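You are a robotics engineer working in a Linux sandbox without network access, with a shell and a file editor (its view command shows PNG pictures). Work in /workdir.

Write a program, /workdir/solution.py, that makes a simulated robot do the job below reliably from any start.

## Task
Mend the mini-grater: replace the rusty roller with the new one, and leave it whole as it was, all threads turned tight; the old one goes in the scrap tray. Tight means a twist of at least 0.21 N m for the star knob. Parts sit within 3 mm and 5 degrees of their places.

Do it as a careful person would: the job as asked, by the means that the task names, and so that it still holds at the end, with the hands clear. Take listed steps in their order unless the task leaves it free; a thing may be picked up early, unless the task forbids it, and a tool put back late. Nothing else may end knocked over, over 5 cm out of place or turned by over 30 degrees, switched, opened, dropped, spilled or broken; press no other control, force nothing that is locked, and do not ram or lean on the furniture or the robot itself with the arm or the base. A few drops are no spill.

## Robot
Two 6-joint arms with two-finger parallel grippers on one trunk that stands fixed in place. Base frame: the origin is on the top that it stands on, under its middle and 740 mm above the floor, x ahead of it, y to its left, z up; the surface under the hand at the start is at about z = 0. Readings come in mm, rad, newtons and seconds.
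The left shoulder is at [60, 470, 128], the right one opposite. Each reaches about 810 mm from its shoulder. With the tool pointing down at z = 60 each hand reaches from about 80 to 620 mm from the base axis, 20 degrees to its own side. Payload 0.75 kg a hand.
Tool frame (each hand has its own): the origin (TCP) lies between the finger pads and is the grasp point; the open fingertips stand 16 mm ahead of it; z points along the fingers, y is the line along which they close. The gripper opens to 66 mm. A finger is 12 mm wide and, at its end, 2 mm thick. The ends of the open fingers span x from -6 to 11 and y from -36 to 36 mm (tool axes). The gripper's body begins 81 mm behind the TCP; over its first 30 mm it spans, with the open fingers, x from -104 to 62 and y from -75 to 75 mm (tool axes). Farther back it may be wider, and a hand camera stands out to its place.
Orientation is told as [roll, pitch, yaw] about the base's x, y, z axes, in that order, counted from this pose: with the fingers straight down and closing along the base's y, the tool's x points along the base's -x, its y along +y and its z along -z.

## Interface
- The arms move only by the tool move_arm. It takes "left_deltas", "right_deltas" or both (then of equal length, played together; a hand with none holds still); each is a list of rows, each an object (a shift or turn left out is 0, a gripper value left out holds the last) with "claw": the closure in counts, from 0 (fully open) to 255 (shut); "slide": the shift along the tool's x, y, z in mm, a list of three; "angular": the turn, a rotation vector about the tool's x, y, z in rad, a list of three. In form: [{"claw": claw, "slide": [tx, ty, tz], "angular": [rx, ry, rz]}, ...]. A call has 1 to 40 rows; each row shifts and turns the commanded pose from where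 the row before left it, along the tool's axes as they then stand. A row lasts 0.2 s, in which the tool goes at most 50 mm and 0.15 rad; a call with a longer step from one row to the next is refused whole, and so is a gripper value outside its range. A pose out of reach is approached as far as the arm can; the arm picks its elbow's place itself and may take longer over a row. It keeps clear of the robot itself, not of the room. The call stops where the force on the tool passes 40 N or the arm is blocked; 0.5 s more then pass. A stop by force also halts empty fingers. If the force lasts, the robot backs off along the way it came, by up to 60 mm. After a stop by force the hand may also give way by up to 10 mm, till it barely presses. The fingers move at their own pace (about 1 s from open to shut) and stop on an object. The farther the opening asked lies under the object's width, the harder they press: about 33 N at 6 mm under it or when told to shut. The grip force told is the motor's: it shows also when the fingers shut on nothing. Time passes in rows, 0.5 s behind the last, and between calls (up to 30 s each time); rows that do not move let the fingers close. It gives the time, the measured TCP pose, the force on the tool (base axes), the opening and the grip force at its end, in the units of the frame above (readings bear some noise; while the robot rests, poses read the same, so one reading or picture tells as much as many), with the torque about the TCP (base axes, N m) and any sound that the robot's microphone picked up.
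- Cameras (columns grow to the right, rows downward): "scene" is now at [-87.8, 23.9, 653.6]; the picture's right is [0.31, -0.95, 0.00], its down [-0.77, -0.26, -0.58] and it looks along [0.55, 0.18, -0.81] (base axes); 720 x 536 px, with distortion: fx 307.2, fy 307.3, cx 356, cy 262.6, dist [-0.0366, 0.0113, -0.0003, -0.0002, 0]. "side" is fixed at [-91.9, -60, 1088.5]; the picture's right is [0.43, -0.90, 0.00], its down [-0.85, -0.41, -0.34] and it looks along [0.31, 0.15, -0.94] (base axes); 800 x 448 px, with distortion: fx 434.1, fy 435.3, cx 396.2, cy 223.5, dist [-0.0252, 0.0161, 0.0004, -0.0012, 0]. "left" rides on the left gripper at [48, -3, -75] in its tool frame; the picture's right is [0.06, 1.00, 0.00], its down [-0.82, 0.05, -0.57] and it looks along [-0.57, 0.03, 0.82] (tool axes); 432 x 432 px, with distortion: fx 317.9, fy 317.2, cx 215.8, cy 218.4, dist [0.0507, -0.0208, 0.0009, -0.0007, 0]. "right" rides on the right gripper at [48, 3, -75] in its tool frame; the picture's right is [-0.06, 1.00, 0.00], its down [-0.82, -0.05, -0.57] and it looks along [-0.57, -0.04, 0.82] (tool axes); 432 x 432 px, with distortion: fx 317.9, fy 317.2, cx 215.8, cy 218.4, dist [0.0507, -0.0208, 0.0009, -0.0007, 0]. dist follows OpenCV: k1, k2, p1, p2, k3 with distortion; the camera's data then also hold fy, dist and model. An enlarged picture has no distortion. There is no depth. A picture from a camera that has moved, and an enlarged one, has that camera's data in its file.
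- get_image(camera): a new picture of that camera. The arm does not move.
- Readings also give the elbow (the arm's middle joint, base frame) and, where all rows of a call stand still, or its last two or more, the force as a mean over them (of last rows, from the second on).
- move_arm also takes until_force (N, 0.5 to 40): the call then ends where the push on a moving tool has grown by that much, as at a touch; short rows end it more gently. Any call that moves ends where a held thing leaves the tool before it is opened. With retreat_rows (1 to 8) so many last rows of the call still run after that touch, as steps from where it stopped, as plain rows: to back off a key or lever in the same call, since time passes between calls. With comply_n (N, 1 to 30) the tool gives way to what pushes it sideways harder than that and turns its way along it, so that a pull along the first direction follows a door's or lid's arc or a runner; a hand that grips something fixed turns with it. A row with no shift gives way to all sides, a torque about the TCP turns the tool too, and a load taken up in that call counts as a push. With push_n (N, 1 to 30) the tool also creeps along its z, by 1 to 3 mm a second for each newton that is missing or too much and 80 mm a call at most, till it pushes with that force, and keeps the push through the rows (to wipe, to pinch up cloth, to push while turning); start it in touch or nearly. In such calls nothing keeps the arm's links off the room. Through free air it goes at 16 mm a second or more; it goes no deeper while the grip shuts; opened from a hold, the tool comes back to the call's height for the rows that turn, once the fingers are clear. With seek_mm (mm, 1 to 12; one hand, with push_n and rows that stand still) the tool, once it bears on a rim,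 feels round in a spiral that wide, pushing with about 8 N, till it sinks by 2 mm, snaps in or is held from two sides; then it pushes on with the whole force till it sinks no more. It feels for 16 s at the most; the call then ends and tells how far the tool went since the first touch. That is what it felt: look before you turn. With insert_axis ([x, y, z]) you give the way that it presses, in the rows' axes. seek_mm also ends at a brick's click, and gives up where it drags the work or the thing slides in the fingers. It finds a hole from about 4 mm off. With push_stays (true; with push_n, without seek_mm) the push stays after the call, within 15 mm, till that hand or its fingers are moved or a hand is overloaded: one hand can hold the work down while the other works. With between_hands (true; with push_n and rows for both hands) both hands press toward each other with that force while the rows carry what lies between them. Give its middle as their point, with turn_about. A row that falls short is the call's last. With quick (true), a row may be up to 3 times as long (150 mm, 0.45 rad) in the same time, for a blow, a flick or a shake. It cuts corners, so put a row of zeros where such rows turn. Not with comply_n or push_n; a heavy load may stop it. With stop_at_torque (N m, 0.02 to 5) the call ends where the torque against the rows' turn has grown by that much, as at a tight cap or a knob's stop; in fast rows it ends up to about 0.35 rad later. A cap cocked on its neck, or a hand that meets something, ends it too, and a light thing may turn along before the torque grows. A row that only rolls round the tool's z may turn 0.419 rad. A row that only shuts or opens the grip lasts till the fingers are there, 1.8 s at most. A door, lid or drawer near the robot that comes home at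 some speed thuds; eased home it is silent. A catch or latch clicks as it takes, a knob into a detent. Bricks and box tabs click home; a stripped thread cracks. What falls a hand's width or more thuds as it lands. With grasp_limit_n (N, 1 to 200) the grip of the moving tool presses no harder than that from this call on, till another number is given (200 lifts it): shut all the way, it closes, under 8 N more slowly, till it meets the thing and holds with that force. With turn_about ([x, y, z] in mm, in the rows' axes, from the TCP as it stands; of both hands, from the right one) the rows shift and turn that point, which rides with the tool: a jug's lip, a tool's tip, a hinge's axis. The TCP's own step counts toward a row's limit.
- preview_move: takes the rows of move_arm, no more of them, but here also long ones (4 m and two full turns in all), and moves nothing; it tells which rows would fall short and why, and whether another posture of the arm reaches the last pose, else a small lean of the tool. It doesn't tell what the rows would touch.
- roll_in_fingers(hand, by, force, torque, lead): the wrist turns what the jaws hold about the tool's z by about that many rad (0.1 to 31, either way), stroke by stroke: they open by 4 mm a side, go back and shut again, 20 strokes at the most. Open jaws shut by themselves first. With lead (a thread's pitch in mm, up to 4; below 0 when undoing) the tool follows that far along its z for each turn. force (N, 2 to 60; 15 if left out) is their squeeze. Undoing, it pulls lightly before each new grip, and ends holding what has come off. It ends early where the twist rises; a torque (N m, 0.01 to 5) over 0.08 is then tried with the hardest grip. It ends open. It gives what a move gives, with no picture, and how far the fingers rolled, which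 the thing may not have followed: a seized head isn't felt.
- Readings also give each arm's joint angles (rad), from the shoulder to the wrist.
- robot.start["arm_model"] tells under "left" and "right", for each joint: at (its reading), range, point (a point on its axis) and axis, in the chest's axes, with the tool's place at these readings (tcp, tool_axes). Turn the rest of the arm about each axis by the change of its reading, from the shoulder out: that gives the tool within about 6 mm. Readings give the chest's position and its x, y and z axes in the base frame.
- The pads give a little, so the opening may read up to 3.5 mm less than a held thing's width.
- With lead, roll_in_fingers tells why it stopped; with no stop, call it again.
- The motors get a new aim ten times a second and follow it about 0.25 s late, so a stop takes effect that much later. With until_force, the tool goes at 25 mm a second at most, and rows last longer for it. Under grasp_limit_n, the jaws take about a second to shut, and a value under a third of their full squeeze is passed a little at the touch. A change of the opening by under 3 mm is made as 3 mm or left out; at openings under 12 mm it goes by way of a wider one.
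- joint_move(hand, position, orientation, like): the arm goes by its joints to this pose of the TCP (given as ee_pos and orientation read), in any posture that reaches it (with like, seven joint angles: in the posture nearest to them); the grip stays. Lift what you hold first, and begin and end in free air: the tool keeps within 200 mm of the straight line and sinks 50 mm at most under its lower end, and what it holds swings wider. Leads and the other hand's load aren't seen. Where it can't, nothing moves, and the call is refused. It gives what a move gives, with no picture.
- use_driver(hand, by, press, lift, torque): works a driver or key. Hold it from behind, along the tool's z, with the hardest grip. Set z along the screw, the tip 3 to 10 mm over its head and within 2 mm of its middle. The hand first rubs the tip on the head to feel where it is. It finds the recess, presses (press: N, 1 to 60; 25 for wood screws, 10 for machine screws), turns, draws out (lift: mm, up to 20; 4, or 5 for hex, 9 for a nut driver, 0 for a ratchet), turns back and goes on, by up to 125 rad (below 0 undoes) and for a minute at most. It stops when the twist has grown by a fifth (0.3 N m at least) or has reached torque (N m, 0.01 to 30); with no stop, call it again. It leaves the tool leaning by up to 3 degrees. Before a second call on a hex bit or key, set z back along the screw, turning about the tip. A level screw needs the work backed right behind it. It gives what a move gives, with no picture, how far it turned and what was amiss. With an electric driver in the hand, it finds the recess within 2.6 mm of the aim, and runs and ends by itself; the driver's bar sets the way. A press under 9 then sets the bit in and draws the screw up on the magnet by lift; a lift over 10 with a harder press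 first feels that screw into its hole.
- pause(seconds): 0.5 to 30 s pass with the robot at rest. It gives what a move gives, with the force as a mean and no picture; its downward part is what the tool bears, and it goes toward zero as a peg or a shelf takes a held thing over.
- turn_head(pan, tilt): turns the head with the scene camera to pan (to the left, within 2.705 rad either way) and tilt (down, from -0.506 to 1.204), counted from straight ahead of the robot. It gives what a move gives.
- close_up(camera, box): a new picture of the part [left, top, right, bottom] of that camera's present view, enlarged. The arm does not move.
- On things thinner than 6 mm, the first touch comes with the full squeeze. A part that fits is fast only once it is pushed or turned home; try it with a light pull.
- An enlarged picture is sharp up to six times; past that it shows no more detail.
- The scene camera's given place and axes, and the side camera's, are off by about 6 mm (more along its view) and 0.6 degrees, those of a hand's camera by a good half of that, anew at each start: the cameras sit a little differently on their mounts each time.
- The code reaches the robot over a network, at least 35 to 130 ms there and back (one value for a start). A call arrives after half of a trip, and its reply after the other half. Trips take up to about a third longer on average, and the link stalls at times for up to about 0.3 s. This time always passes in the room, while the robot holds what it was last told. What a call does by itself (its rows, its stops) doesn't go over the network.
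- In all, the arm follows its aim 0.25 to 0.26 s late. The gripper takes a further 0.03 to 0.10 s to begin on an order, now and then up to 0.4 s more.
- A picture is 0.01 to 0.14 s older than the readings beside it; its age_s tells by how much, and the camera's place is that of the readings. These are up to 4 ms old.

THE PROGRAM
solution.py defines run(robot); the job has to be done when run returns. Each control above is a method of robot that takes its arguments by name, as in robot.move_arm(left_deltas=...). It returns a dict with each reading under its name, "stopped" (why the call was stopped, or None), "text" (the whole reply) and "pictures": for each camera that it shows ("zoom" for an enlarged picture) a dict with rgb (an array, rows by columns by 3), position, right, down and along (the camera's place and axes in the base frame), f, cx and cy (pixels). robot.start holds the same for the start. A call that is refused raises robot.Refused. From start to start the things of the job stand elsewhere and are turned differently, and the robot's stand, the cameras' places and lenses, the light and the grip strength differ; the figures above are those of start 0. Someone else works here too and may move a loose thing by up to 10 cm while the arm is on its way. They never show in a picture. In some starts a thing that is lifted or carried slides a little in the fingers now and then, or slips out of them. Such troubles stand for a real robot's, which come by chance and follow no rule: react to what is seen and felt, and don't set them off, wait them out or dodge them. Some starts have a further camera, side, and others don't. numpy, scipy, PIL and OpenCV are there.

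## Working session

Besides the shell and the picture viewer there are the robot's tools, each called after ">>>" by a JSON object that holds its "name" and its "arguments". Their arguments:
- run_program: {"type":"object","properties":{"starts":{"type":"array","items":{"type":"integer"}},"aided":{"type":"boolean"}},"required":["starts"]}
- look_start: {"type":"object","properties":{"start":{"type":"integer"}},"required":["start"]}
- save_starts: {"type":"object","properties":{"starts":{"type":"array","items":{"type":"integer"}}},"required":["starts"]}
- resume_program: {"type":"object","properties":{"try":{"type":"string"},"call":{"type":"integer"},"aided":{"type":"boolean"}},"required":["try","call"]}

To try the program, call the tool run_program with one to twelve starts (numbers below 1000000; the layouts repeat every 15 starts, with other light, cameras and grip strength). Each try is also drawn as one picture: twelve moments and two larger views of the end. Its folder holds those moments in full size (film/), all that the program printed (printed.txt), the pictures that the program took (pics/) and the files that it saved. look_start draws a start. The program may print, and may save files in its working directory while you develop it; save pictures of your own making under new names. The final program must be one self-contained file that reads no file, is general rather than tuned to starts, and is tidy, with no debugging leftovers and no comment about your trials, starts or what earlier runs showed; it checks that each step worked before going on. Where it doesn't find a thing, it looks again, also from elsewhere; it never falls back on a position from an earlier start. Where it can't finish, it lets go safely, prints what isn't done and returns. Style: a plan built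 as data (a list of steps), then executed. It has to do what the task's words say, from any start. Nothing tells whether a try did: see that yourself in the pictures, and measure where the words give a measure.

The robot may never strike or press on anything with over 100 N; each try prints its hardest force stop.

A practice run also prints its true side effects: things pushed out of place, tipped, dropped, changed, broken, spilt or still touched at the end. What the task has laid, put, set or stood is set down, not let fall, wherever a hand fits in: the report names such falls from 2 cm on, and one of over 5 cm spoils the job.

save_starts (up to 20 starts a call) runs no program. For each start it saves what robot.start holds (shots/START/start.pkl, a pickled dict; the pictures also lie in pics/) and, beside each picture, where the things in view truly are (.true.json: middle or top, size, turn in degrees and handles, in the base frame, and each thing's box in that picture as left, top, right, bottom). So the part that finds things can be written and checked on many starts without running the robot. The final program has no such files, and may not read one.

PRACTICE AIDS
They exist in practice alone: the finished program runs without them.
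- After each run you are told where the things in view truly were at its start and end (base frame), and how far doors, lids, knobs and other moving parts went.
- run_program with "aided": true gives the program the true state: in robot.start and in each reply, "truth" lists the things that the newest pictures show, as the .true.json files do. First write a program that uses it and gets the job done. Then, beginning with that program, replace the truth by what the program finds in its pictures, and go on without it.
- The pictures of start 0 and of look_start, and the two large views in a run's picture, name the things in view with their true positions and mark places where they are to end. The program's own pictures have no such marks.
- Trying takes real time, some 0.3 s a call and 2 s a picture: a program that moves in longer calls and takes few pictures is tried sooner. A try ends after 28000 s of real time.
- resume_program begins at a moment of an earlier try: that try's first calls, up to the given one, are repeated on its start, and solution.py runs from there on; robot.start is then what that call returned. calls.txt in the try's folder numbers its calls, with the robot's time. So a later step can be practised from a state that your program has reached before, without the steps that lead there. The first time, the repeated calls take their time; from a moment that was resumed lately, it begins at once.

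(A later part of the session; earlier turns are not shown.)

```bash
cd /workdir; cat dev/a_geom.py dev/b_vision.py dev/c_shapes.py
```

```text
import cv2
import numpy as np
from scipy.spatial import ConvexHull
from scipy.spatial.transform import Rotation

# ---------------------------------------------------------------- poses (4 x 4, mm and rad)

DEG = np.pi / 180
UP = np.array([0.0, 0.0, 1.0])


def rot(vector):
    return cv2.Rodrigues(np.asarray(vector, float))[0]


def rotvec(matrix):
    return Rotation.from_matrix(matrix[:3, :3]).as_rotvec()


def pose(position=(0, 0, 0), rotation=None):
    T = np.eye(4)
    T[:3, 3] = position
    if rotation is not None:
        T[:3, :3] = rotation
    return T


def flat(position, yaw=0.0):
    return pose(position, rot([0, 0, yaw]))


def inv(T):
    return pose(-T[:3, :3].T @ T[:3, 3], T[:3, :3].T)


def apply(T, points):
    return np.asarray(points, float) @ T[:3, :3].T + T[:3, 3]


def nudged(T, step):
    """T shifted by step[:3] and turned about its own origin by step[3:], in the outer axes."""
    step = np.r_[step, np.zeros(6 - len(step))]
    return pose(T[:3, 3] + step[:3], rot(step[3:]) @ T[:3, :3])


def gap(A, B):
    """The step that nudges B onto A."""
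    return np.r_[A[:3, 3] - B[:3, 3], rotvec(A[:3, :3] @ B[:3, :3].T)]


def raised(T, height):
    return nudged(T, [0, 0, height])


def heading(T, axis=0):
    return np.arctan2(T[1, axis], T[0, axis])


def tilt(T):
    """The angle between the pose's z axis and the vertical."""
    return np.arccos(np.clip(T[2, 2], -1, 1))


def wrap(angle, period=2 * np.pi):
    return (angle + period / 2) % period - period / 2


def norm(vector):
    return float(np.linalg.norm(vector))


def unit(vectors):
    vectors = np.asarray(vectors, float)
    return vectors / np.maximum(np.linalg.norm(vectors, axis=-1, keepdims=True), 1e-9)


def spread(*sigmas):
    """Information matrix of a pose known to these sigmas (three in mm, three in degrees)."""
    return np.diag(1 / (np.array(sigmas, float) * [1, 1, 1, DEG, DEG, DEG]) ** 2)


def leeway(*sigmas):
    """The covariance that goes with spread."""
    return np.linalg.inv(spread(*sigmas))

# ---------------------------------------------------------------- fitting shapes to the edges in pictures

# Logarithmic lightness, red over green and yellow over blue: the usual values, and how far they vary.
COLOURS = {"green": ((4.6, -0.69, 0.02), (0.6, 0.2, 0.2)), "blue": ((4.8, -0.61, -0.81), (0.6, 0.2, 0.25)),
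           "red": ((4.9, 0.9, 0.4), (0.6, 0.3, 0.25)), "rust": ((4.6, 0.38, 0.5), (0.6, 0.1, 0.18)),
           "wood": ((4.8, 0.23, 0.44), (0.5, 0.09, 0.13)), "beige": ((5.1, 0.06, 0.19), (0.4, 0.07, 0.09)),
           "yellow": ((4.9, 0.07, 0.6), (0.6, 0.09, 0.22)), "white": ((5.4, -0.02, -0.03), (0.35, 0.08, 0.1)),
           "black": ((4.15, 0.0, -0.02), (0.35, 0.1, 0.1))}


class Shape:
    """Sample points on a thing's edges, and the convex solids with which it hides what is behind it."""

    def __init__(self, pitch=3.0):
        self.pitch = pitch
        self.points, self.tangents, self.tags = np.zeros((0, 3)), np.zeros((0, 3)), []
        self.barrels, self.solids = [], []

    def add(self, points, tangents, tag):
        self.points = np.vstack([self.points, points])
        self.tangents = np.vstack([self.tangents, unit(tangents) * np.ones_like(points)])
        self.tags += [tag] * len(points)

    def line(self, a, b):
        a, b = np.array(a, float), np.array(b, float)
        count = max(1, int(norm(b - a) / self.pitch))
        self.add(a + np.outer((np.arange(count) + 0.5) / count, b - a), b - a, ("line", tuple(a), tuple(b)))

    def outline(self, corners):
        for a, b in zip(corners, list(corners[1:]) + [corners[0]]):
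            self.line(a, b)

    def rectangle(self, xs, ys, z):
        self.outline([(xs[0], ys[0], z), (xs[1], ys[0], z), (xs[1], ys[1], z), (xs[0], ys[1], z)])

    def ring(self, centre, axis, radius):
        u, v = np.eye(3)[(axis + 1) % 3], np.eye(3)[(axis + 2) % 3]
        angles = np.linspace(0, 2 * np.pi, max(20, int(2 * np.pi * radius / self.pitch)), endpoint=False)
        cos, sin = np.cos(angles)[:, None], np.sin(angles)[:, None]
        self.add(centre + radius * (cos * u + sin * v), cos * v - sin * u, ("ring", tuple(centre), axis, radius))

    def hull(self, corners, grow=0.0):
        planes = np.unique(np.round(ConvexHull(np.array(corners, float)).equations, 5), axis=0)
        self.solids.append((planes[:, :3], grow - 0.2 - planes[:, 3]))

    def block(self, xs, ys, zs, edges="top sides foot"):
        self.hull([(x, y, z) for x in xs for y in ys for z in zs])
        if "top" in edges:
            self.rectangle(xs, ys, zs[1])
        if "foot" in edges:
            self.rectangle(xs, ys, zs[0])
        if "sides" in edges:
            for x in xs:
                for y in ys:
                    self.line((x, y, zs[0]), (x, y, zs[1]))

    def rounded(self, xs, ys, zs, radius):
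        """A block with rounded edges, which show only where they make its outline."""
        inner = np.array([(x, y, z) for x in xs for y in ys for z in zs], float)
        outward = np.sign(inner - inner.mean(0))
        inner -= radius * outward
        self.hull(inner + 0.6 * radius * outward)
        for a, b in [(k, k | bit) for k in range(8) for bit in (1, 2, 4) if not k & bit]:
            self.barrels.append((inner[a], inner[b], radius, unit(outward[a] + outward[b])))

    def cylinder(self, centre, axis, span, radius, edges="first last barrel"):
        ends = [np.array(centre, float) + np.eye(3)[axis] * s for s in span]
        u, v = np.eye(3)[(axis + 1) % 3], np.eye(3)[(axis + 2) % 3]
        self.hull([e + radius * (np.cos(a) * u + np.sin(a) * v) for e in ends for a in np.arange(16) * np.pi / 8])
        for name, end in zip(("first", "last"), ends):
            if name in edges:
                self.ring(end, axis, radius)
        if "barrel" in edges:
            self.barrels.append((ends[0], ends[1], radius, np.zeros(3)))

    def join(self, other, T=np.eye(4)):
        self.points = np.vstack([self.points, apply(T, other.points)])
        self.tangents = np.vstack([self.tangents, other.tangents @ T[:3, :3].T])
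        self.tags += other.tags
        self.barrels += [(apply(T, a), apply(T, b), radius, T[:3, :3] @ facing) for a, b, radius, facing in other.barrels]
        for normals, offsets in other.solids:
            normals = normals @ T[:3, :3].T
            self.solids.append((normals, offsets + normals @ T[:3, 3]))
        return self

    def entry(self, points, rays):
        """For rays from these points (all in the shape's frame): at what share of its length each meets a solid."""
        first = np.full(len(points), np.inf)
        for normals, offsets in self.solids:
            slack, rate = offsets - points @ normals.T, rays @ normals.T
            rate[np.abs(rate) < 1e-9] = 1e-9
            reach = slack / rate
            enter = np.where(rate < 0, reach, 0).max(1).clip(0)
            leave = np.where(rate > 0, reach, 1).min(1).clip(None, 1)
            first = np.where(enter < leave, np.minimum(first, enter), first)
        return first

    def hides(self, points, eye):
        return np.isfinite(self.entry(points, eye - points))

    def bulk(self):
        """Points that stand for the shape where it has to keep clear of others."""
        points = [self.points[::3]]
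        for a, b, radius, _ in self.barrels:
            u = unit(np.cross(b - a, [0.6, 0, 0.8]))
            for angle in np.arange(8) * np.pi / 4:
                points.append(np.linspace(a, b, 8) + radius * rot(unit(b - a) * angle) @ u)
        return np.vstack(points)

    def edges_from(self, eye):
        """Points, tangents and tags of the sharp edges and of the barrels' outlines for this eye."""
        points, tangents, tags = [self.points], [self.tangents], list(self.tags)
        for a, b, radius, facing in self.barrels:
            axis = unit(b - a)
            out = eye - a - axis * ((eye - a) @ axis)
            if norm(out) < 1.2 * radius:
                continue
            cos = radius / norm(out)
            count = max(2, int(norm(b - a) / self.pitch))
            along = a + np.outer((np.arange(count) + 0.5) / count, b - a)
            for side in (1, -1):
                normal = cos * unit(out) + side * np.sqrt(1 - cos ** 2) * np.cross(axis, unit(out))
                if normal @ facing < 0.7 * norm(facing):
                    continue
                points.append(along + radius * normal)
                tangents.append(np.tile(axis, (count, 1)))
                tags += [("barrel", tuple(a), tuple(b), radius)] * count
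        return np.vstack(points), np.vstack(tangents), tags


class View:
    """A picture without distortion, with the pose of its camera and the things known to stand in it."""

    def __init__(self, picture):
        self.rgb, self.f = picture["rgb"], float(picture["f"])
        self.centre = np.array([picture["cx"], picture["cy"]], float)
        if picture.get("dist") is not None:
            given = np.array([[self.f, 0, self.centre[0]], [0, picture["fy"], self.centre[1]], [0, 0, 1]])
            wanted = np.array([[self.f, 0, self.centre[0]], [0, self.f, self.centre[1]], [0, 0, 1]])
            self.rgb = cv2.undistort(self.rgb, given, np.array(picture["dist"], float), None, wanted)
        axes = Rotation.from_matrix(np.column_stack([picture[k] for k in ("right", "down", "along")])).as_matrix()
        self.told = pose(picture["position"], axes)
        self.T = self.told.copy()
        self.size = np.array(self.rgb.shape[1::-1])
        self.screens = []
        level = np.log(cv2.GaussianBlur(self.rgb.astype(np.float32), (0, 0), 0.8) + 25)
        light = level.mean(2)
        red, green, blue = [cv2.GaussianBlur(level[..., k], (0, 0), 0.6) for k in range(3)]
        channels = np.dstack([light, 1.2 * (red - green), 1.2 * (0.5 * (red + green) - blue)])
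        self.colours = cv2.GaussianBlur(channels / np.float32([1, 1.2, 1.2]), (0, 0), 1.5)
        self.slopes = [cv2.Sobel(channels, cv2.CV_32F, k, 1 - k, ksize=3) / 8 for k in (1, 0)]
        self.grain = max(0.003, 2.0 * float(np.median(np.linalg.norm(self.slopes[0][::3, ::3], axis=2))))
        self.maps = {}

    def project(self, points):
        local = (np.asarray(points, float) - self.T[:3, 3]) @ self.T[:3, :3]
        depth = np.maximum(local[..., 2:], 1.0)
        return self.f * local[..., :2] / depth + self.centre, depth[..., 0]

    def box(self, points=None, margin=25):
        """The part of the picture that holds these points; all of it if none are given."""
        if points is None:
            return [0, 0, *self.size.tolist()]
        pixels = self.project(points)[0]
        share = np.clip(((np.ptp(pixels, axis=0) + 2 * margin) / self.size).max(), 5 * margin / self.size.max(), 1)
        half = self.size * max(share, 1 / 6) / 2
        middle = np.clip((pixels.min(0) + pixels.max(0)) / 2, half, self.size - half)
        return np.r_[middle - half, middle + half].astype(int).tolist()

    def inside(self, pixels, margin=4):
        return np.all((pixels > margin) & (pixels < self.size - 1 - margin), -1)

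    def likeness(self, colour, points):
        """How well the picture shows that colour at these points, from 0 to 1."""
        pixels = self.project(points)[0]
        cells = np.clip(np.round(pixels).astype(int), 0, self.size - 1)
        usual, scatter = COLOURS[colour]
        return np.exp(-0.5 * np.sum(((self.colours[cells[..., 1], cells[..., 0]] - usual) / scatter) ** 2, -1)) * self.inside(pixels)

    def visible(self, shape, T):
        """The edge samples of the shape at T that this view shows, in the shape's frame."""
        eye = apply(inv(T), self.T[:3, 3])
        points, tangents, tags = shape.edges_from(eye)
        pixels, depth = self.project(apply(T, points))
        keep = np.flatnonzero(self.inside(pixels) & (depth > 15))
        keep = keep[np.linalg.norm(np.cross(unit(eye - points[keep]), tangents[keep]), axis=1) > 0.25]
        keep = keep[~shape.hides(points[keep], eye)]
        for screen, S in self.screens:
            keep = keep[~screen.hides(apply(inv(S) @ T, points[keep]), apply(inv(S), self.T[:3, 3]))]
        return points[keep], tangents[keep], [tags[k] for k in keep]

    def share(self, shape, T):
        """How much of what the shape at T turns to the camera is in the picture and not hidden by other things."""
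        eye = apply(inv(T), self.T[:3, 3])
        return len(self.visible(shape, T)[0]) / max(1, np.sum(~shape.hides(shape.edges_from(eye)[0], eye)))

    def across(self, points, tangents):
        """Pixels of edge points, the edges' normals in the picture, and pixels per mm of shift along those."""
        pixels, depth = self.project(points)
        run = unit(self.project(points + 0.1 * tangents)[0] - pixels)
        normals = np.column_stack([-run[:, 1], run[:, 0]])
        slant = -np.sum(normals * (pixels - self.centre), 1) / self.f
        return pixels, normals, np.column_stack([normals, slant]) @ self.T[:3, :3].T * (self.f / depth)[:, None]

    def crossings(self, pixels, normals, reach):
        """Offsets (px) and strengths (0 to 1) of the picture's edges along each normal."""
        steps = np.arange(-reach - 1, reach + 2, dtype=np.float32)
        nx, ny = normals[:, 0, None, None], normals[:, 1, None, None]
        slope = []
        for shift in (-1.5, 0, 1.5):
            u = (pixels[:, :1] + normals[:, :1] * steps - shift * normals[:, 1:]).astype(np.float32)
            v = (pixels[:, 1:] + normals[:, 1:] * steps + shift * normals[:, :1]).astype(np.float32)
            slope.append([cv2.remap(s, u, v, cv2.INTER_LINEAR) for s in self.slopes])
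        du, dv = np.mean(slope, 0)
        cross, along = np.linalg.norm(du * nx + dv * ny, axis=2), np.linalg.norm(dv * nx - du * ny, axis=2)
        before, here, after = cross[:, :-2], cross[:, 1:-1], cross[:, 2:]
        peak = (here > before) & (here >= after)
        offsets = steps[1:-1] + np.clip(0.5 * (after - before) / np.maximum(2 * here - before - after, 1e-6), -0.5, 0.5)
        clear = np.maximum(here - 1.5 * along[:, 1:-1] - 0.5 * self.grain, 0)
        return offsets, peak * clear / (clear + 3 * self.grain)

    def edge_maps(self, blur):
        """For eight directions, how near each pixel is to an edge that runs across that direction."""
        if blur not in self.maps:
            shrink = max(1, blur // 2)
            maps = []
            for angle in np.arange(8) * np.pi / 8:
                cos, sin = np.float32(np.cos(angle)), np.float32(np.sin(angle))
                cross = np.linalg.norm(self.slopes[0] * cos + self.slopes[1] * sin, axis=2)
                along = np.linalg.norm(self.slopes[1] * cos - self.slopes[0] * sin, axis=2)
                clear = np.maximum(cross - 2.5 * along - self.grain, 0)
                near = cv2.dilate(cv2.blur(clear / (clear + 3 * self.grain), (3, 3)), np.ones((blur | 1, blur | 1)))
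                near = cv2.GaussianBlur(near[::shrink, ::shrink], (0, 0), 0.4 * blur / shrink)
                maps.append(near - 0.7 * cv2.blur(near, (15, 15)))
            self.maps[blur] = np.array(maps), shrink
        return self.maps[blur]


class Fit:
    """A fitted pose; score is the share of the shape's visible edges that lie on edges of the pictures."""

    def __init__(self, T, information, score, count):
        self.T, self.information, self.score, self.count = T, information, score, count


def refine(shape, T, views, prior, reach=8.0, centre=None):
    """Pulls the shape's edges onto those in the views, from T on; the prior holds it to centre."""
    centre = T if centre is None else centre
    information, score, count = prior, 0.0, 0
    widths = np.r_[np.geomspace(reach / 2, 1.0, 8), 1.0, 0.8, 0.8]
    for round_, width in enumerate(widths):
        if round_ % 4 == 0:
            samples = [view.visible(shape, T)[:2] for view in views]
        information, pull = prior.copy(), prior @ gap(centre, T)
        hits = []
        for view, (points, tangents) in zip(views, samples):
            if len(points) < 6:
                continue
            world = apply(T, points)
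            pixels, normals, rate = view.across(world, tangents @ T[:3, :3].T)
            offsets, strength = view.crossings(pixels, normals, int(2.5 * width + 1))
            weights = strength ** 2 * np.exp(-0.5 * (offsets / width) ** 2)
            total = weights.sum(1)
            miss = (weights * offsets).sum(1) / np.maximum(total, 1e-9)
            trust = total / (total + 0.08)
            jacobian = np.hstack([rate, np.cross(world - T[:3, 3], rate)])
            weighted = jacobian.T * trust / (1.0 + 0.25 * width ** 2) * min(1.0, 120 / len(points))
            information += weighted @ jacobian
            pull += weighted @ miss
            hits.append(np.minimum(1, 2 * (strength * (np.abs(offsets) < 1.5)).max(1)))
        T = nudged(T, np.linalg.solve(information, pull))
        count = sum(len(h) for h in hits)
        score = float(np.concatenate(hits).mean()) if hits else 0.0
    return Fit(T, information, score, count)


def rank(shape, T, view, steps, blur):
    """How well the shape lies on the view's edges when nudged from T by each of the steps."""
    points, tangents, _ = view.visible(shape, T)
    if len(points) < 6:
        return np.zeros(len(steps))
    pick = np.linspace(0, len(points) - 1, min(len(points), 250)).astype(int)
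    arms, tangents = points[pick] @ T[:3, :3].T, tangents[pick] @ T[:3, :3].T
    maps, shrink = view.edge_maps(blur)
    scores = []
    for chunk in np.array_split(steps, 1 + len(steps) // 1000):
        turns = Rotation.from_rotvec(chunk[:, 3:]).as_matrix().transpose(0, 2, 1)
        world = arms @ turns + (T[:3, 3] + chunk[:, :3])[:, None]
        pixels = view.project(world)[0]
        run = view.project(world + tangents @ turns)[0] - pixels
        bins = np.round(np.arctan2(run[..., 0], -run[..., 1]) / (np.pi / 8)).astype(int) % 8
        cells = np.clip(np.round(pixels / shrink).astype(int), 0, np.array(maps.shape[:0:-1]) - 1)
        scores.append((maps[bins, cells[..., 1], cells[..., 0]] * view.inside(pixels)).mean(1))
    return np.concatenate(scores)


def search(shape, T, views, prior, tries=3000, keep=5):
    """Fits the shape where it may be well off T: draws poses from the prior and refines the best few."""
    random = np.random.default_rng(0)
    root = np.linalg.cholesky(np.linalg.inv(prior))
    draws = random.standard_normal((tries, 6)) * 1.2
    for blur, scatter in ((16, 0.25), (8, 0.1), (4, 0.0)):
        scores = sum(rank(shape, T, view, draws @ root.T, blur) for view in views)
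        draws = draws[np.argsort(-scores)[:tries // 30]]
        if scatter:
            draws = np.repeat(draws, 20, 0) + scatter * random.standard_normal((20 * len(draws), 6))
    probes = apply(inv(T), T[:3, 3] + 40 * np.eye(3))
    starts, marks = [T], []
    for draw in draws:
        start = nudged(T, root @ draw)
        mark = views[0].project(apply(start, probes))[0]
        if len(starts) <= keep and all(np.abs(mark - other).max() > 5 for other in marks):
            starts.append(start)
            marks.append(mark)
    fits = [refine(shape, start, views, prior, centre=T) for start in starts]
    return max(fits, key=lambda fit: fit.score - 0.002 * gap(fit.T, T) @ prior @ gap(fit.T, T))


# ---------------------------------------------------------------- the things (mm; x ahead, y along the grater)

BOARD = 12.0          # top of the work board
BOARD_HALF = 170, 430  # half its depth and width
STUD = 88.0           # the studs stand this far to either side of the grater's middle
SEAT = 81.0           # the clamp lies on the pillars at this height
TIP = 16.0            # the fingertips stand this far ahead of the TCP
TIP_X = 3.7           # and their middle this far along the tool's x


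def finger_shape(width):
    shape = Shape(1.0)
    for side in (1, -1):
        def at(x, y, z):
            return x + TIP_X, side * (width / 2 + y), z
        shape.line(at(5, 0, TIP), at(-5, 0, TIP - 0.25))
        shape.line(at(-5, 0, TIP - 0.25), at(-18.3, 3.7, -20))
        shape.line(at(5, 1, TIP), at(11.4, 19, -20))
    return shape


def finger_screen(width):
    shape = Shape()
    for side in (1, -1):
        corners = [(5, 0, TIP), (-5, 0, TIP), (5, 1, TIP), (-5, 1, TIP), (17, 37, -55), (17, 6, -55), (-31, 7, -55), (-31, 37, -55)]
        shape.hull([(x + TIP_X, side * (width / 2 + y), z) for x, y, z in corners], grow=1.2)
        shape.hull([(x, side * (width / 2 + y), z) for x in (-20, 24) for y in (5, 40) for z in (-45, -80)], grow=1.2)
    return shape


def gripper_screen(width):
    shape = finger_screen(width)
    shape.block((-104, 66), (-75, 75), (-250, -78), "")
    return shape


def gripper_bulk(width):
    shape = Shape(2.5)
    for side in (1, -1):
        tip = [(x + TIP_X, side * (width / 2 + y), TIP) for x, y in ((5, 0), (5, 1.5), (-5, 1.5), (-5, 0))]
        root = [(x + TIP_X, side * (width / 2 + y), -55) for x, y in ((17, 6), (17, 37), (-31, 37), (-31, 7))]
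        shape.outline(tip)
        for a, b in zip(tip, root):
            shape.line(a, b)
    shape.rectangle((31, 66), (-22, 22), -63)
    for y in (25, 50, 75):
        shape.rectangle((-104, 62), (-y, y), -81)
    for x, z in ((-116, -95), (-128, -110)):
        shape.rectangle((x, 70), (-35, 35), z)
    return np.vstack([shape.bulk(), shape.points[np.isclose(shape.points[:, 2], TIP)]])


def frame_shape():
    shape = Shape(3)
    shape.rounded((-50.1, 134.6), (-115, 115), (17.5, 25.6), 2.5)
    for side in (1, -1):
        shape.rounded((-23.7, 23.7), sorted((side * 41.3, side * 99.9)), (21, 71.5), 2)
        shape.block((-23.7, 23.7), sorted((side * 55.1, side * 99.9)), (68.5, SEAT), "top sides")
        shape.cylinder((0, side * STUD, 0), 2, (SEAT, 107), 4.15, "barrel")
        for way in (1, -1):
            cheek = [(way * x, z) for x, z in ((23.7, 68.5), (23.7, SEAT), (8.9, SEAT), (6.3, 77.4), (6.3, 68.5))]
            shape.hull([(x, side * y, z) for x, z in cheek for y in (41.3, 55.1)])
            shape.outline([(x, side * 41.3, z) for x, z in cheek])
            for x, z in cheek[:4]:
                shape.line((x, side * 41.3, z), (x, side * 55.1, z))
    chute = [(-47.8, -40.2, 29.9), (16.8, -40.2, 45.2), (16.8, 40.2, 45.2), (-47.8, 40.2, 29.9)]
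    shape.outline(chute)
    shape.hull(chute + [(x, y, z - 1) for x, y, z in chute])
    motor = (94.5, 0, 60.6)
    shape.cylinder(motor, 1, (-64.2, 34.2), 34)
    shape.cylinder(motor, 1, (-82, -70), 34.6)
    shape.cylinder(motor, 1, (-88, 40), 28, "")
    shape.rectangle((81.6, 108.2), (-40.2, 10.3), 95.1)
    shape.rounded((15, 119), (40.7, 59.4), (20, 72.7), 4)
    shape.cylinder((12.5, 0, 51.4), 1, (31.3, 41), 9.7, "first barrel")
    return shape


def clamp_shape():
    shape = Shape(2.5)
    for side in (1, -1):
        shape.block((-28, 28), sorted((side * 40, side * 102)), (0.5, 10), "")
        shape.block(sorted((side * 23.5, side * 28)), (-41, 41), (0.5, 10), "")
        shape.ring((0, side * STUD, 10), 2, 4.35)
        for x in (-28, 28):
            shape.line((x, side * 102, 0.5), (x, side * 102, 10))
    for z in (0.5, 10):
        shape.rectangle((-28, 28), (-102, 102), z)
        shape.rectangle((-23.5, 23.5), (-40, 40), z)
    return shape


def hopper_shape():
    shape = Shape(2.5)
    for side in (1, -1):
        shape.block((-26, 26), sorted((side * 42, side * 102)), (0, 2), "")
        shape.block(sorted((side * 23.3, side * 26)), (-42.3, 42.3), (0, 75), "")
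        shape.block((-26, 26), sorted((side * 39.8, side * 42.3)), (0, 75), "")
        shape.ring((0, side * STUD, 2), 2, 4.5)
        shape.line((-26, side * 102, 2), (26, side * 102, 2))
        for x in (-26, 26):
            shape.line((x, side * 42.3, 2), (x, side * 102, 2))
            shape.line((x, side * 42.3, 2), (x, side * 42.3, 75))
    shape.rectangle((-26, 26), (-42.3, 42.3), 75)
    for z in (0, 75):
        shape.rectangle((-23.3, 23.3), (-39.8, 39.8), z)
    return shape


def knob_shape():
    def star(angles, z, inset=0.0):
        radius = 15.3 + 1.05 * np.cos(6 * angles) - inset
        return np.column_stack([radius * np.cos(angles), radius * np.sin(angles), np.full(len(angles), z)])

    shape = Shape(1.2)
    angles = np.arange(72) * 5 * DEG
    for z in (8.4, 21):
        shape.add(star(angles, z), star(angles + 0.01, z) - star(angles - 0.01, z), "star")
    shape.outline([(4.75 * np.cos(a), 4.75 * np.sin(a), 21) for a in angles[::12]])
    shape.cylinder((0, 0, 0), 2, (8.4, 21), 14.2, "")
    shape.cylinder((0, 0, 0), 2, (0, 8.4), 8.1, "first")
    for lobe in angles[:36:12]:
        shape.hull(np.vstack([star(lobe + np.array([-8, 8, 172, 188]) * DEG, z, 0.2) for z in (8.4, 21)]))
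    return shape


def roller_shape():
    shape = Shape(2)
    shape.cylinder((0, 0, 0), 1, (-37.4, 28.65), 21.25)
    shape.cylinder((0, 0, 0), 1, (28.65, 39), 16, "last")
    shape.cylinder((0, 0, 0), 1, (-53, 53), 5.8)
    return shape


def tray_shape():
    shape = Shape(3)
    corners = [(34, 63.5), (-34, 63.5), (-34, -63.5), (34, -63.5)]
    shape.outline([(x + 10 * np.cos(a), y + 10 * np.sin(a), 23.5) for k, (x, y) in enumerate(corners) for a in (k + np.arange(4) / 3) * np.pi / 2])
    for side in (1, -1):
        shape.block(sorted((side * 40, side * 44)), (-66, 66), (0, 23), "")
        shape.block((-36, 36), sorted((side * 69.5, side * 73.5)), (0, 23), "")
    return shape


def rest_shape():
    shape = Shape(3)
    shape.block((-28, 28), (-60, 60), (0, 5.5))
    for x in (-10, 10):
        for y in (-47, 47):
            shape.block((x - 3.5, x + 3.5), (y - 3.5, y + 3.5), (5.5, 34), "top sides")
    return shape


def board_shape():
    shape = Shape(8)
    shape.block(*[(-half, half) for half in BOARD_HALF], (-BOARD, 0), "top foot")
    return shape
```

```bash
cd /workdir; cat dev/d_arm.py
```

```text
# ---------------------------------------------------------------- an arm

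class Trouble(Exception):
    """A step did not work out."""


DOWNWARD = np.diag([-1.0, 1.0, -1.0])
JOINTS = [0, 1, 3, 4, 5, 6]
OPEN = 66.0
SUBSETS = [[joint for k, joint in enumerate((0, 2, 3, 4, 5)) if bits >> k & 1] for bits in range(1, 32)]


def tool(position, yaw, lean=0.0):
    """Fingers down; at yaw 0 the camera is on the robot's side; a lean tips the wrist toward the camera."""
    return pose(position, rot([0, 0, yaw]) @ DOWNWARD @ rot([0, -lean, 0]))


def claw(width):
    return int(np.clip(round(255 * (1 - width / OPEN)), 0, 255))


class Chain:
    """Kinematics of one arm."""

    def __init__(self, start, name):
        model = start["arm_model"][name]
        chest = pose(start["chest position"], Rotation.from_matrix(np.array(start["chest axes"]).T).as_matrix())
        self.at, self.range = np.array(model["at"])[JOINTS], np.array(model["range"])[JOINTS]
        self.points = apply(chest, np.array(model["point"])[JOINTS])
        self.axes = unit(np.array(model["axis"])[JOINTS] @ chest[:3, :3].T)
        self.tcp = chest @ pose(model["tcp"], Rotation.from_matrix(np.array(model["tool_axes"]).T).as_matrix())
        self.shoulder = self.points[1]

    def forward(self, q):
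        T, axes, points = np.eye(4), [], []
        for axis, point, angle in zip(self.axes, self.points, q - self.at):
            axes.append(T[:3, :3] @ axis)
            points.append(apply(T, point))
            turn = rot(axis * angle)
            T = T @ pose(point - turn @ point, turn)
        T = T @ self.tcp
        return T, np.vstack([np.cross(axes, T[:3, 3] - np.array(points)).T, np.array(axes).T])

    def solve(self, T, q=None):
        """Joint angles for T near q, or in the usual elbow-up posture; None if there are none."""
        if q is None:
            out = T[:3, 3] - self.shoulder
            q = np.array([self.axes[0, 2] * np.arctan2(out[1], out[0]), 0.1, 1.3, 0.0, 1.7, 0.0])
            here, jacobian = self.forward(q)
            q[5] = wrap(heading(T, 1) - heading(here, 1)) * np.sign(jacobian[5, 5])
        q = np.array(q, float)
        for _ in range(40):
            here, jacobian = self.forward(q)
            step = np.linalg.lstsq(jacobian, gap(T, here), rcond=None)[0]
            q += step * min(1.0, 0.3 / max(np.abs(step).max(), 1e-12))
            if np.abs(step).max() < 1e-6:
                return q
        return None

    def reaches(self, T, margin=0.1):
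        q = self.solve(T)
        return q is not None and q[2] > 0.42 + margin and np.all(np.abs(q - self.range.mean(1)) < np.ptp(self.range, axis=1) / 2 - margin)


class Hand:
    """One arm with its gripper and camera. Poses handed in and out are true ones, not the motors' readings."""

    FRICTION = np.array([2.5, 6, 7, 4, 3, 3]) * 1e-3

    def __init__(self, robot, name):
        self.robot, self.name, self.side = robot, name, 1 if name == "left" else -1
        self.chain = Chain(robot.start, name)
        self.load = None
        self.take(robot.start)
        self.aim = self.read.copy()
        self.mount = np.eye(4)
        self.errors = np.zeros(9)
        self.covariance = np.diag(np.r_[np.full(6, 2.2 * DEG), 6, 6, 3] ** 2)
        self.sightings = []
        self.local = np.zeros(6), self.q
        self.lens = View(robot.start["pictures"][name])
        self.lens.in_hand = inv(self.read) @ self.lens.told

    def take(self, reply):
        def get(key):
            return np.array(reply[f"{self.name}_{key}"], float)
        self.read = pose(get("ee_pos"), Rotation.from_euler("xyz", get("orientation")).as_matrix() @ DOWNWARD)
        angles = get("joint angles")[JOINTS]
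        solved = self.chain.solve(self.read, angles)
        self.q = angles if solved is None else solved
        self.width, self.squeeze = float(get("width")), float(get("gripper_force"))
        self.force, self.moment = get("wrist_force"), get("moment")
        self.stopped, self.text = reply["stopped"], reply["text"]

    def holds(self):
        return self.load is not None and abs(self.width - self.load.width) < 4

    # -- where the hand truly is

    def modelled(self, q, errors):
        return nudged(self.chain.forward(q + errors[:6])[0], errors[6:])

    def nearby(self, q):
        residual, there = self.local
        return residual * np.exp(-np.sum(((q - there) / [0.4, 0.4, 0.6, 0.6, 0.6, 3.0]) ** 2))

    @property
    def pose(self):
        return nudged(self.modelled(self.q, self.errors), self.nearby(self.q))

    @property
    def doubt(self):
        """Covariance of the hand's pose."""
        jacobian = np.hstack([self.chain.forward(self.q)[1], np.eye(6, 3)])
        return jacobian @ self.covariance @ jacobian.T + leeway(1.2, 1.2, 1.5, 0.4, 0.4, 0.4)

    def joints_for(self, T):
        q = self.chain.solve(T)
        for _ in range(2):
            if q is not None:
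                q = self.chain.solve(nudged(T, -self.nearby(q - self.errors[:6]) - np.r_[self.errors[6:], 0, 0, 0]), q)
        if q is None:
            raise Trouble(f"the {self.name} arm does not reach {np.round(T[:3, 3])}")
        return q - self.errors[:6]

    def learn(self, seen, covariance):
        """Takes in a sighting of the hand's true pose: refits the joints' offsets and the arm's foot."""
        play = leeway(0.8, 0.8, 1.0, 0.25, 0.25, 0.25)
        self.sightings = [s for s in self.sightings if np.abs(s[0] - self.q).max() > 0.05]
        self.sightings.append((self.q, seen, np.linalg.inv(covariance + play)))
        for _ in range(4):
            information = np.diag(1 / np.r_[np.full(6, 2.2 * DEG), 6, 6, 3] ** 2)
            pull = -information @ self.errors
            for q, T, weight in self.sightings:
                jacobian = np.hstack([self.chain.forward(q + self.errors[:6])[1], np.eye(6, 3)])
                miss = gap(T, self.modelled(q, self.errors))
                trust = 1.0 if len(self.sightings) < 3 else 1 / (1 + miss @ weight @ miss / 25)
                information += trust * jacobian.T @ weight @ jacobian
                pull += trust * jacobian.T @ weight @ miss
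            self.covariance = np.linalg.inv(information)
            self.errors = self.errors + self.covariance @ pull
        self.local = play @ np.linalg.solve(play + covariance, gap(seen, self.modelled(self.q, self.errors))), self.q

    # -- moving

    def play(self, steps, **options):
        """Commands (pose as the motors count, opening or None) pairs, a row each unless that is too long."""
        rows, aim = [], self.aim
        for T, width in steps:
            begin, way = aim, gap(T, aim)
            count = int(max(1, np.ceil(norm(way[:3]) / 45), np.ceil(norm(way[3:]) / (0.14 if norm(way[3:] @ T[:3, :2]) > 1e-6 else 0.41))))
            for k in range(1, count + 1):
                step, aim = inv(aim), nudged(begin, way * k / count)
                step = step @ aim
                rows.append(({"slide": step[:3, 3].tolist(), "angular": rotvec(step).tolist()}, aim))
                if width is not None:
                    rows[-1][0]["claw"] = claw(width)
        for first in range(0, len(rows), 40):
            batch = rows[first:first + 40]
            self.take(self.robot.move_arm(**{f"{self.name}_deltas": [row for row, _ in batch]}, **options))
            self.aim = self.read.copy() if self.stopped else batch[-1][1]
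            if self.stopped:
                log("   stop:", self.stopped)
                break

    def aim_for(self, q, way):
        """The aim that brings the joints to q, each moving the given way (0: resting within its friction)."""
        lead = way * self.FRICTION
        lead[1] += (way[1] - 1) / 2 * max(0.0, self.radius(self.chain.forward(q)[0]) / 12000 - 0.006)
        return self.chain.forward(q + lead)[0]

    def radius(self, T):
        return norm((T[:3, 3] - self.chain.shoulder)[:2])

    def line_to(self, q, pace):
        """Aims that lead the tool on a straight line to the pose of these joint angles."""
        shift = self.chain.forward(q)[0][:3, 3] - self.read[:3, 3]
        turns = np.abs(q - self.q)
        count = int(max(1, np.ceil(norm(shift) / pace), np.ceil(turns[:5].max() / 0.1), np.ceil(turns[5] / 0.14)))
        aims, last = [], self.q
        for share in np.arange(1, count + 1) / count:
            between = self.q + share * (q - self.q)
            here = self.chain.solve(pose(self.read[:3, 3] + share * shift, self.chain.forward(between)[0][:3, :3]), between)
            here = between if here is None else here
            aims.append(self.aim_for(here, np.clip((here - last) * count / 0.004, -1, 1)))
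            last = here
        return aims

    def steer(self, aims, q, width=None, trust=0.5):
        """Plays aims that are meant to end at q; what is left over corrects the idea of where the aim lies."""
        self.play([(aim, width) for aim in aims])
        if self.load and not self.holds():
            part, self.load = self.load, None
            part.T, part.sure = self.pose @ part.grip, False
            self.fingers(part.opening)
            raise Trouble(f"the {part.name} slipped out of the fingers")
        if self.stopped:
            raise Trouble(f"the {self.name} arm was stopped: {self.stopped}")
        miss = gap(self.read, self.chain.forward(q)[0])
        if norm(miss[:3]) < 15:
            self.aim = nudged(self.aim, trust * miss)

    def go(self, T, pace=25.0, width=None, trust=0.5):
        q = self.joints_for(T)
        self.steer(self.line_to(q, pace), q, width, trust)

    def move(self, T, pace=25.0, width=None, within=6.0):
        """Goes to T through free air."""
        for _ in range(4):
            self.go(T, pace, width)
            if norm(gap(T, self.pose)[:3]) < within:
                return
        if norm(gap(T, self.pose)[:3]) > 12:
            raise Trouble(f"the {self.name} arm falls short of {np.round(T[:3, 3])}")

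    def fingers(self, width):
        self.play([(self.aim, width)])

    def relax(self):
        """Takes the push out of the arm where it stands."""
        self.steer([self.aim_for(self.q, np.zeros(6))], self.q, trust=0)

    @property
    def push(self):
        """The upward force on the tool that the shoulder feels, its friction included."""
        swing = self.chain.forward(self.q)[1][:3, 1]
        return swing @ self.force / swing[2]

    def astray(self, T, point):
        """How far a point of the tool would miss its place at T if the shoulder alone made up the height.

        Gives that step (x, y and three turns) and what each of the other joints does to it."""
        q = self.joints_for(T)
        there, jacobian = self.chain.forward(q)
        jacobian[:3] += np.cross(jacobian[3:].T, there[:3, :3] @ point).T
        jacobian -= np.outer(jacobian[:, 1], jacobian[2] / jacobian[2, 1])
        jacobian = jacobian[[0, 1, 3, 4, 5]]
        return jacobian @ (q - self.q), jacobian

    def line_up(self, T, point=(0, 0, 0), within=0.5, tries=20):
        """Sets all joints but the shoulder for T, so that sinking by the shoulder leads there."""
        scale = within * np.array([1, 1, 1.2 * DEG, 1.2 * DEG, 0.5 * DEG])
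        for count in range(tries):
            miss, jacobian = self.astray(T, point)
            miss, jacobian = miss / scale, jacobian / scale[:, None]
            if max(norm(miss[:2]), norm(miss[2:4]), abs(miss[4])) < 1 + count / tries:
                log("   lined up in", count, miss * scale / [1, 1, DEG, DEG, DEG])
                return True
            options = []
            for joints in SUBSETS:
                step = np.zeros(6)
                step[joints] = np.linalg.lstsq(jacobian[:, joints], miss, rcond=None)[0]
                options.append((np.sum((miss - jacobian @ step) ** 2) + 0.25 * len(joints), step))
            step = min(options, key=lambda option: option[0])[1]
            self.steer([self.aim_for(self.q + step, np.sign(step))], self.q + step)
        log("   not lined up", miss * scale / [1, 1, DEG, DEG, DEG])
        return False

    def hover(self, T, height):
        """The pose from which the shoulder alone lowers the tool by that height to T."""
        q = self.joints_for(T)
        q[1] -= height / self.radius(T)
        return nudged(self.modelled(q, self.errors), self.nearby(q))

    def sink(self, depth):
        """Lowers the tool by the shoulder alone, which leaves the other joints lined up."""
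        q, way = self.q.copy(), np.eye(6)[1]
        shares = np.arange(1, np.ceil(depth / 3) + 1) / np.ceil(depth / 3)
        self.steer([self.aim_for(q + way * share * depth / self.radius(self.read), way) for share in shares], q, trust=0)

    def arrive(self, T, within=0.6):
        """Goes the last centimetres to T, slowly and closely."""
        for _ in range(3):
            self.go(T, pace=6)
            if self.push > 20 or gap(self.pose, T)[2] > 9:
                self.relax()
                raise Trouble(f"something is in the {self.name} hand's way")
            self.line_up(T, within=within)
            if abs(gap(T, self.pose)[2]) < 2:
                break

    def lower(self, T, beyond):
        """Goes straight down to T and at most that far beyond, till the tool bears on something; tells how far above T."""
        left = height = gap(self.pose, T)[2]
        trail = []
        while height > -beyond - 8:
            height -= 6 if height > 4 else 4
            self.go(raised(T, height), pace=3, trust=0)
            before, left = left, gap(self.pose, T)[2]
            trail.append("%.1f,%.1f,%.1f|%d" % (*gap(self.pose, T)[:3], self.push))
            if self.push > 16 or left - height > 8 or (left < 1 and left - height > 3 and before - left < 1):
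                break
        log("   lower", *trail)
        self.relax()
        return gap(self.pose, T)[2]

    def draw(self, height, limit=24):
        """Lifts what the fingers hold straight up; gives up where it holds back harder than the limit."""
        start = self.pose
        trail = []
        for goal in np.arange(6, height + 14, 6):
            self.go(raised(start, goal), pace=3, trust=0)
            risen = gap(self.pose, start)[2]
            trail.append("%.1f,%.1f,%.1f|%d" % (*gap(self.pose, start)[:3], self.push))
            if risen > height or -self.push > limit or goal - risen > 11:
                break
        log("   draw", *trail)
        if risen < height:
            self.relax()
        return risen > height

    def twist_angle(self, q):
        return (self.q[5] - q[5]) * np.sign(self.chain.forward(q)[1][5, 5])

    def twist(self, q, angles, width=None, **options):
        """Turns the wrist alone, through these angles (anticlockwise from above) from the posture q."""
        spin = np.eye(6)[5] * np.sign(self.chain.forward(q)[1][5, 5])
        way = spin * np.sign(angles[-1] - (self.q - q) @ spin)
        first = [] if width is None else [(self.aim, width)]
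        self.play(first + [(self.aim_for(q + angle * spin, way), None) for angle in angles], **options)
        return (self.q - q) @ spin

    # -- looking

    def view(self, around=None):
        """A picture of the hand's camera, enlarged to the part that holds these points if any are given."""
        self.lens.T = self.pose @ self.lens.in_hand
        picture = self.robot.close_up(camera=self.name, box=self.lens.box(around))["pictures"]["zoom"]
        view = View(picture)
        view.in_hand = self.lens.in_hand = inv(self.mount) @ inv(self.read) @ view.told
        view.T = self.pose @ view.in_hand
        view.screens = [(finger_screen(self.width), self.pose)]
        keep("view", self, picture)
        return view

    def find_mount(self):
        """Finds how the camera sits on the gripper, from the fingers in its pictures."""
        fits, prior = [], spread(4, 4, 4, 0.35, 0.35, 0.35)
        for width in (30, 48, OPEN):
            self.play([(self.aim, width)] * 3)
            view = self.view()
            view.T, view.screens = inv(self.read) @ view.told, []
            fit = search(finger_shape(self.width), np.eye(4), [view], prior)
            if fit.score > 0.8:
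                fits.append(fit)
        if len(fits) < 2:
            return False
        steps = np.array([gap(fit.T, np.eye(4)) for fit in fits])
        weights = [fit.information - prior * (1 - 1 / len(fits)) for fit in fits]
        self.mount = nudged(np.eye(4), np.linalg.solve(sum(weights), sum(w @ s for w, s in zip(weights, steps))))
        log(self.name, "mount", show6(gap(self.mount, np.eye(4))), [round(f.score, 2) for f in fits])
        return True

    def carried(self, T):
        """How a step of the hand shifts, in the hand's belief, a thing that stands at T."""
        lever = np.eye(6)
        lever[:3, 3:] = np.cross(T[:3, 3] - self.pose[:3, 3], np.eye(3))
        return lever

    def doubt_at(self, T):
        """Covariance that the doubt about the hand's pose lends to a thing seen at T."""
        return self.carried(T) @ self.doubt @ self.carried(T).T

    def take_bearings(self, shape, T, view):
        """Corrects the hand's pose by its view of a shape that is known to stand at T."""
        prior = np.linalg.inv(self.doubt_at(T))
        fit = search(shape, T, [view], prior)
        seen = T @ inv(fit.T) @ self.pose
        log("   bearings", self.name, self.pose[:3, 3], round(fit.score, 2), fit.count, show6(gap(seen, self.pose)))
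        if fit.score < 0.55 or fit.count < 60:
            return False
        back = np.linalg.inv(self.carried(T))
        self.learn(seen, back @ np.linalg.inv(fit.information - 0.9 * prior) @ back.T)
        view.T = self.pose @ view.in_hand
        return True



class Head:
    """The camera on the head. What it sees of the grater fixes the frame in which all poses are counted."""

    def __init__(self, robot):
        self.robot, self.mount, self.seated = robot, np.eye(4), False
        self.lens = View(robot.start["pictures"]["scene"])

    def turn(self, pan, tilt=1.0):
        self.robot.turn_head(pan=pan, tilt=tilt)
        self.view()

    def view(self, around=None):
        picture = self.robot.close_up(camera="scene", box=self.lens.box(around, 10))["pictures"]["zoom"]
        view = View(picture)
        view.T = self.lens.T = view.told @ self.mount
        keep("head", None, picture)
        return view

    def doubt_at(self, T):
        """Covariance that the doubt about the camera's seat lends to a thing seen at T."""
        lever = np.eye(6)
        lever[:3, 3:] = np.cross(T[:3, 3] - self.lens.T[:3, 3], np.eye(3))
        return lever @ leeway(8, 8, 8, 0.6, 0.6, 0.6) @ lever.T * (not self.seated)

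    def learn(self, correction):
        """Takes in the move that brings what the camera sees to where it is."""
        self.mount = self.mount @ inv(self.lens.T) @ correction @ self.lens.T
        self.lens.T, self.seated = correction @ self.lens.T, True
```

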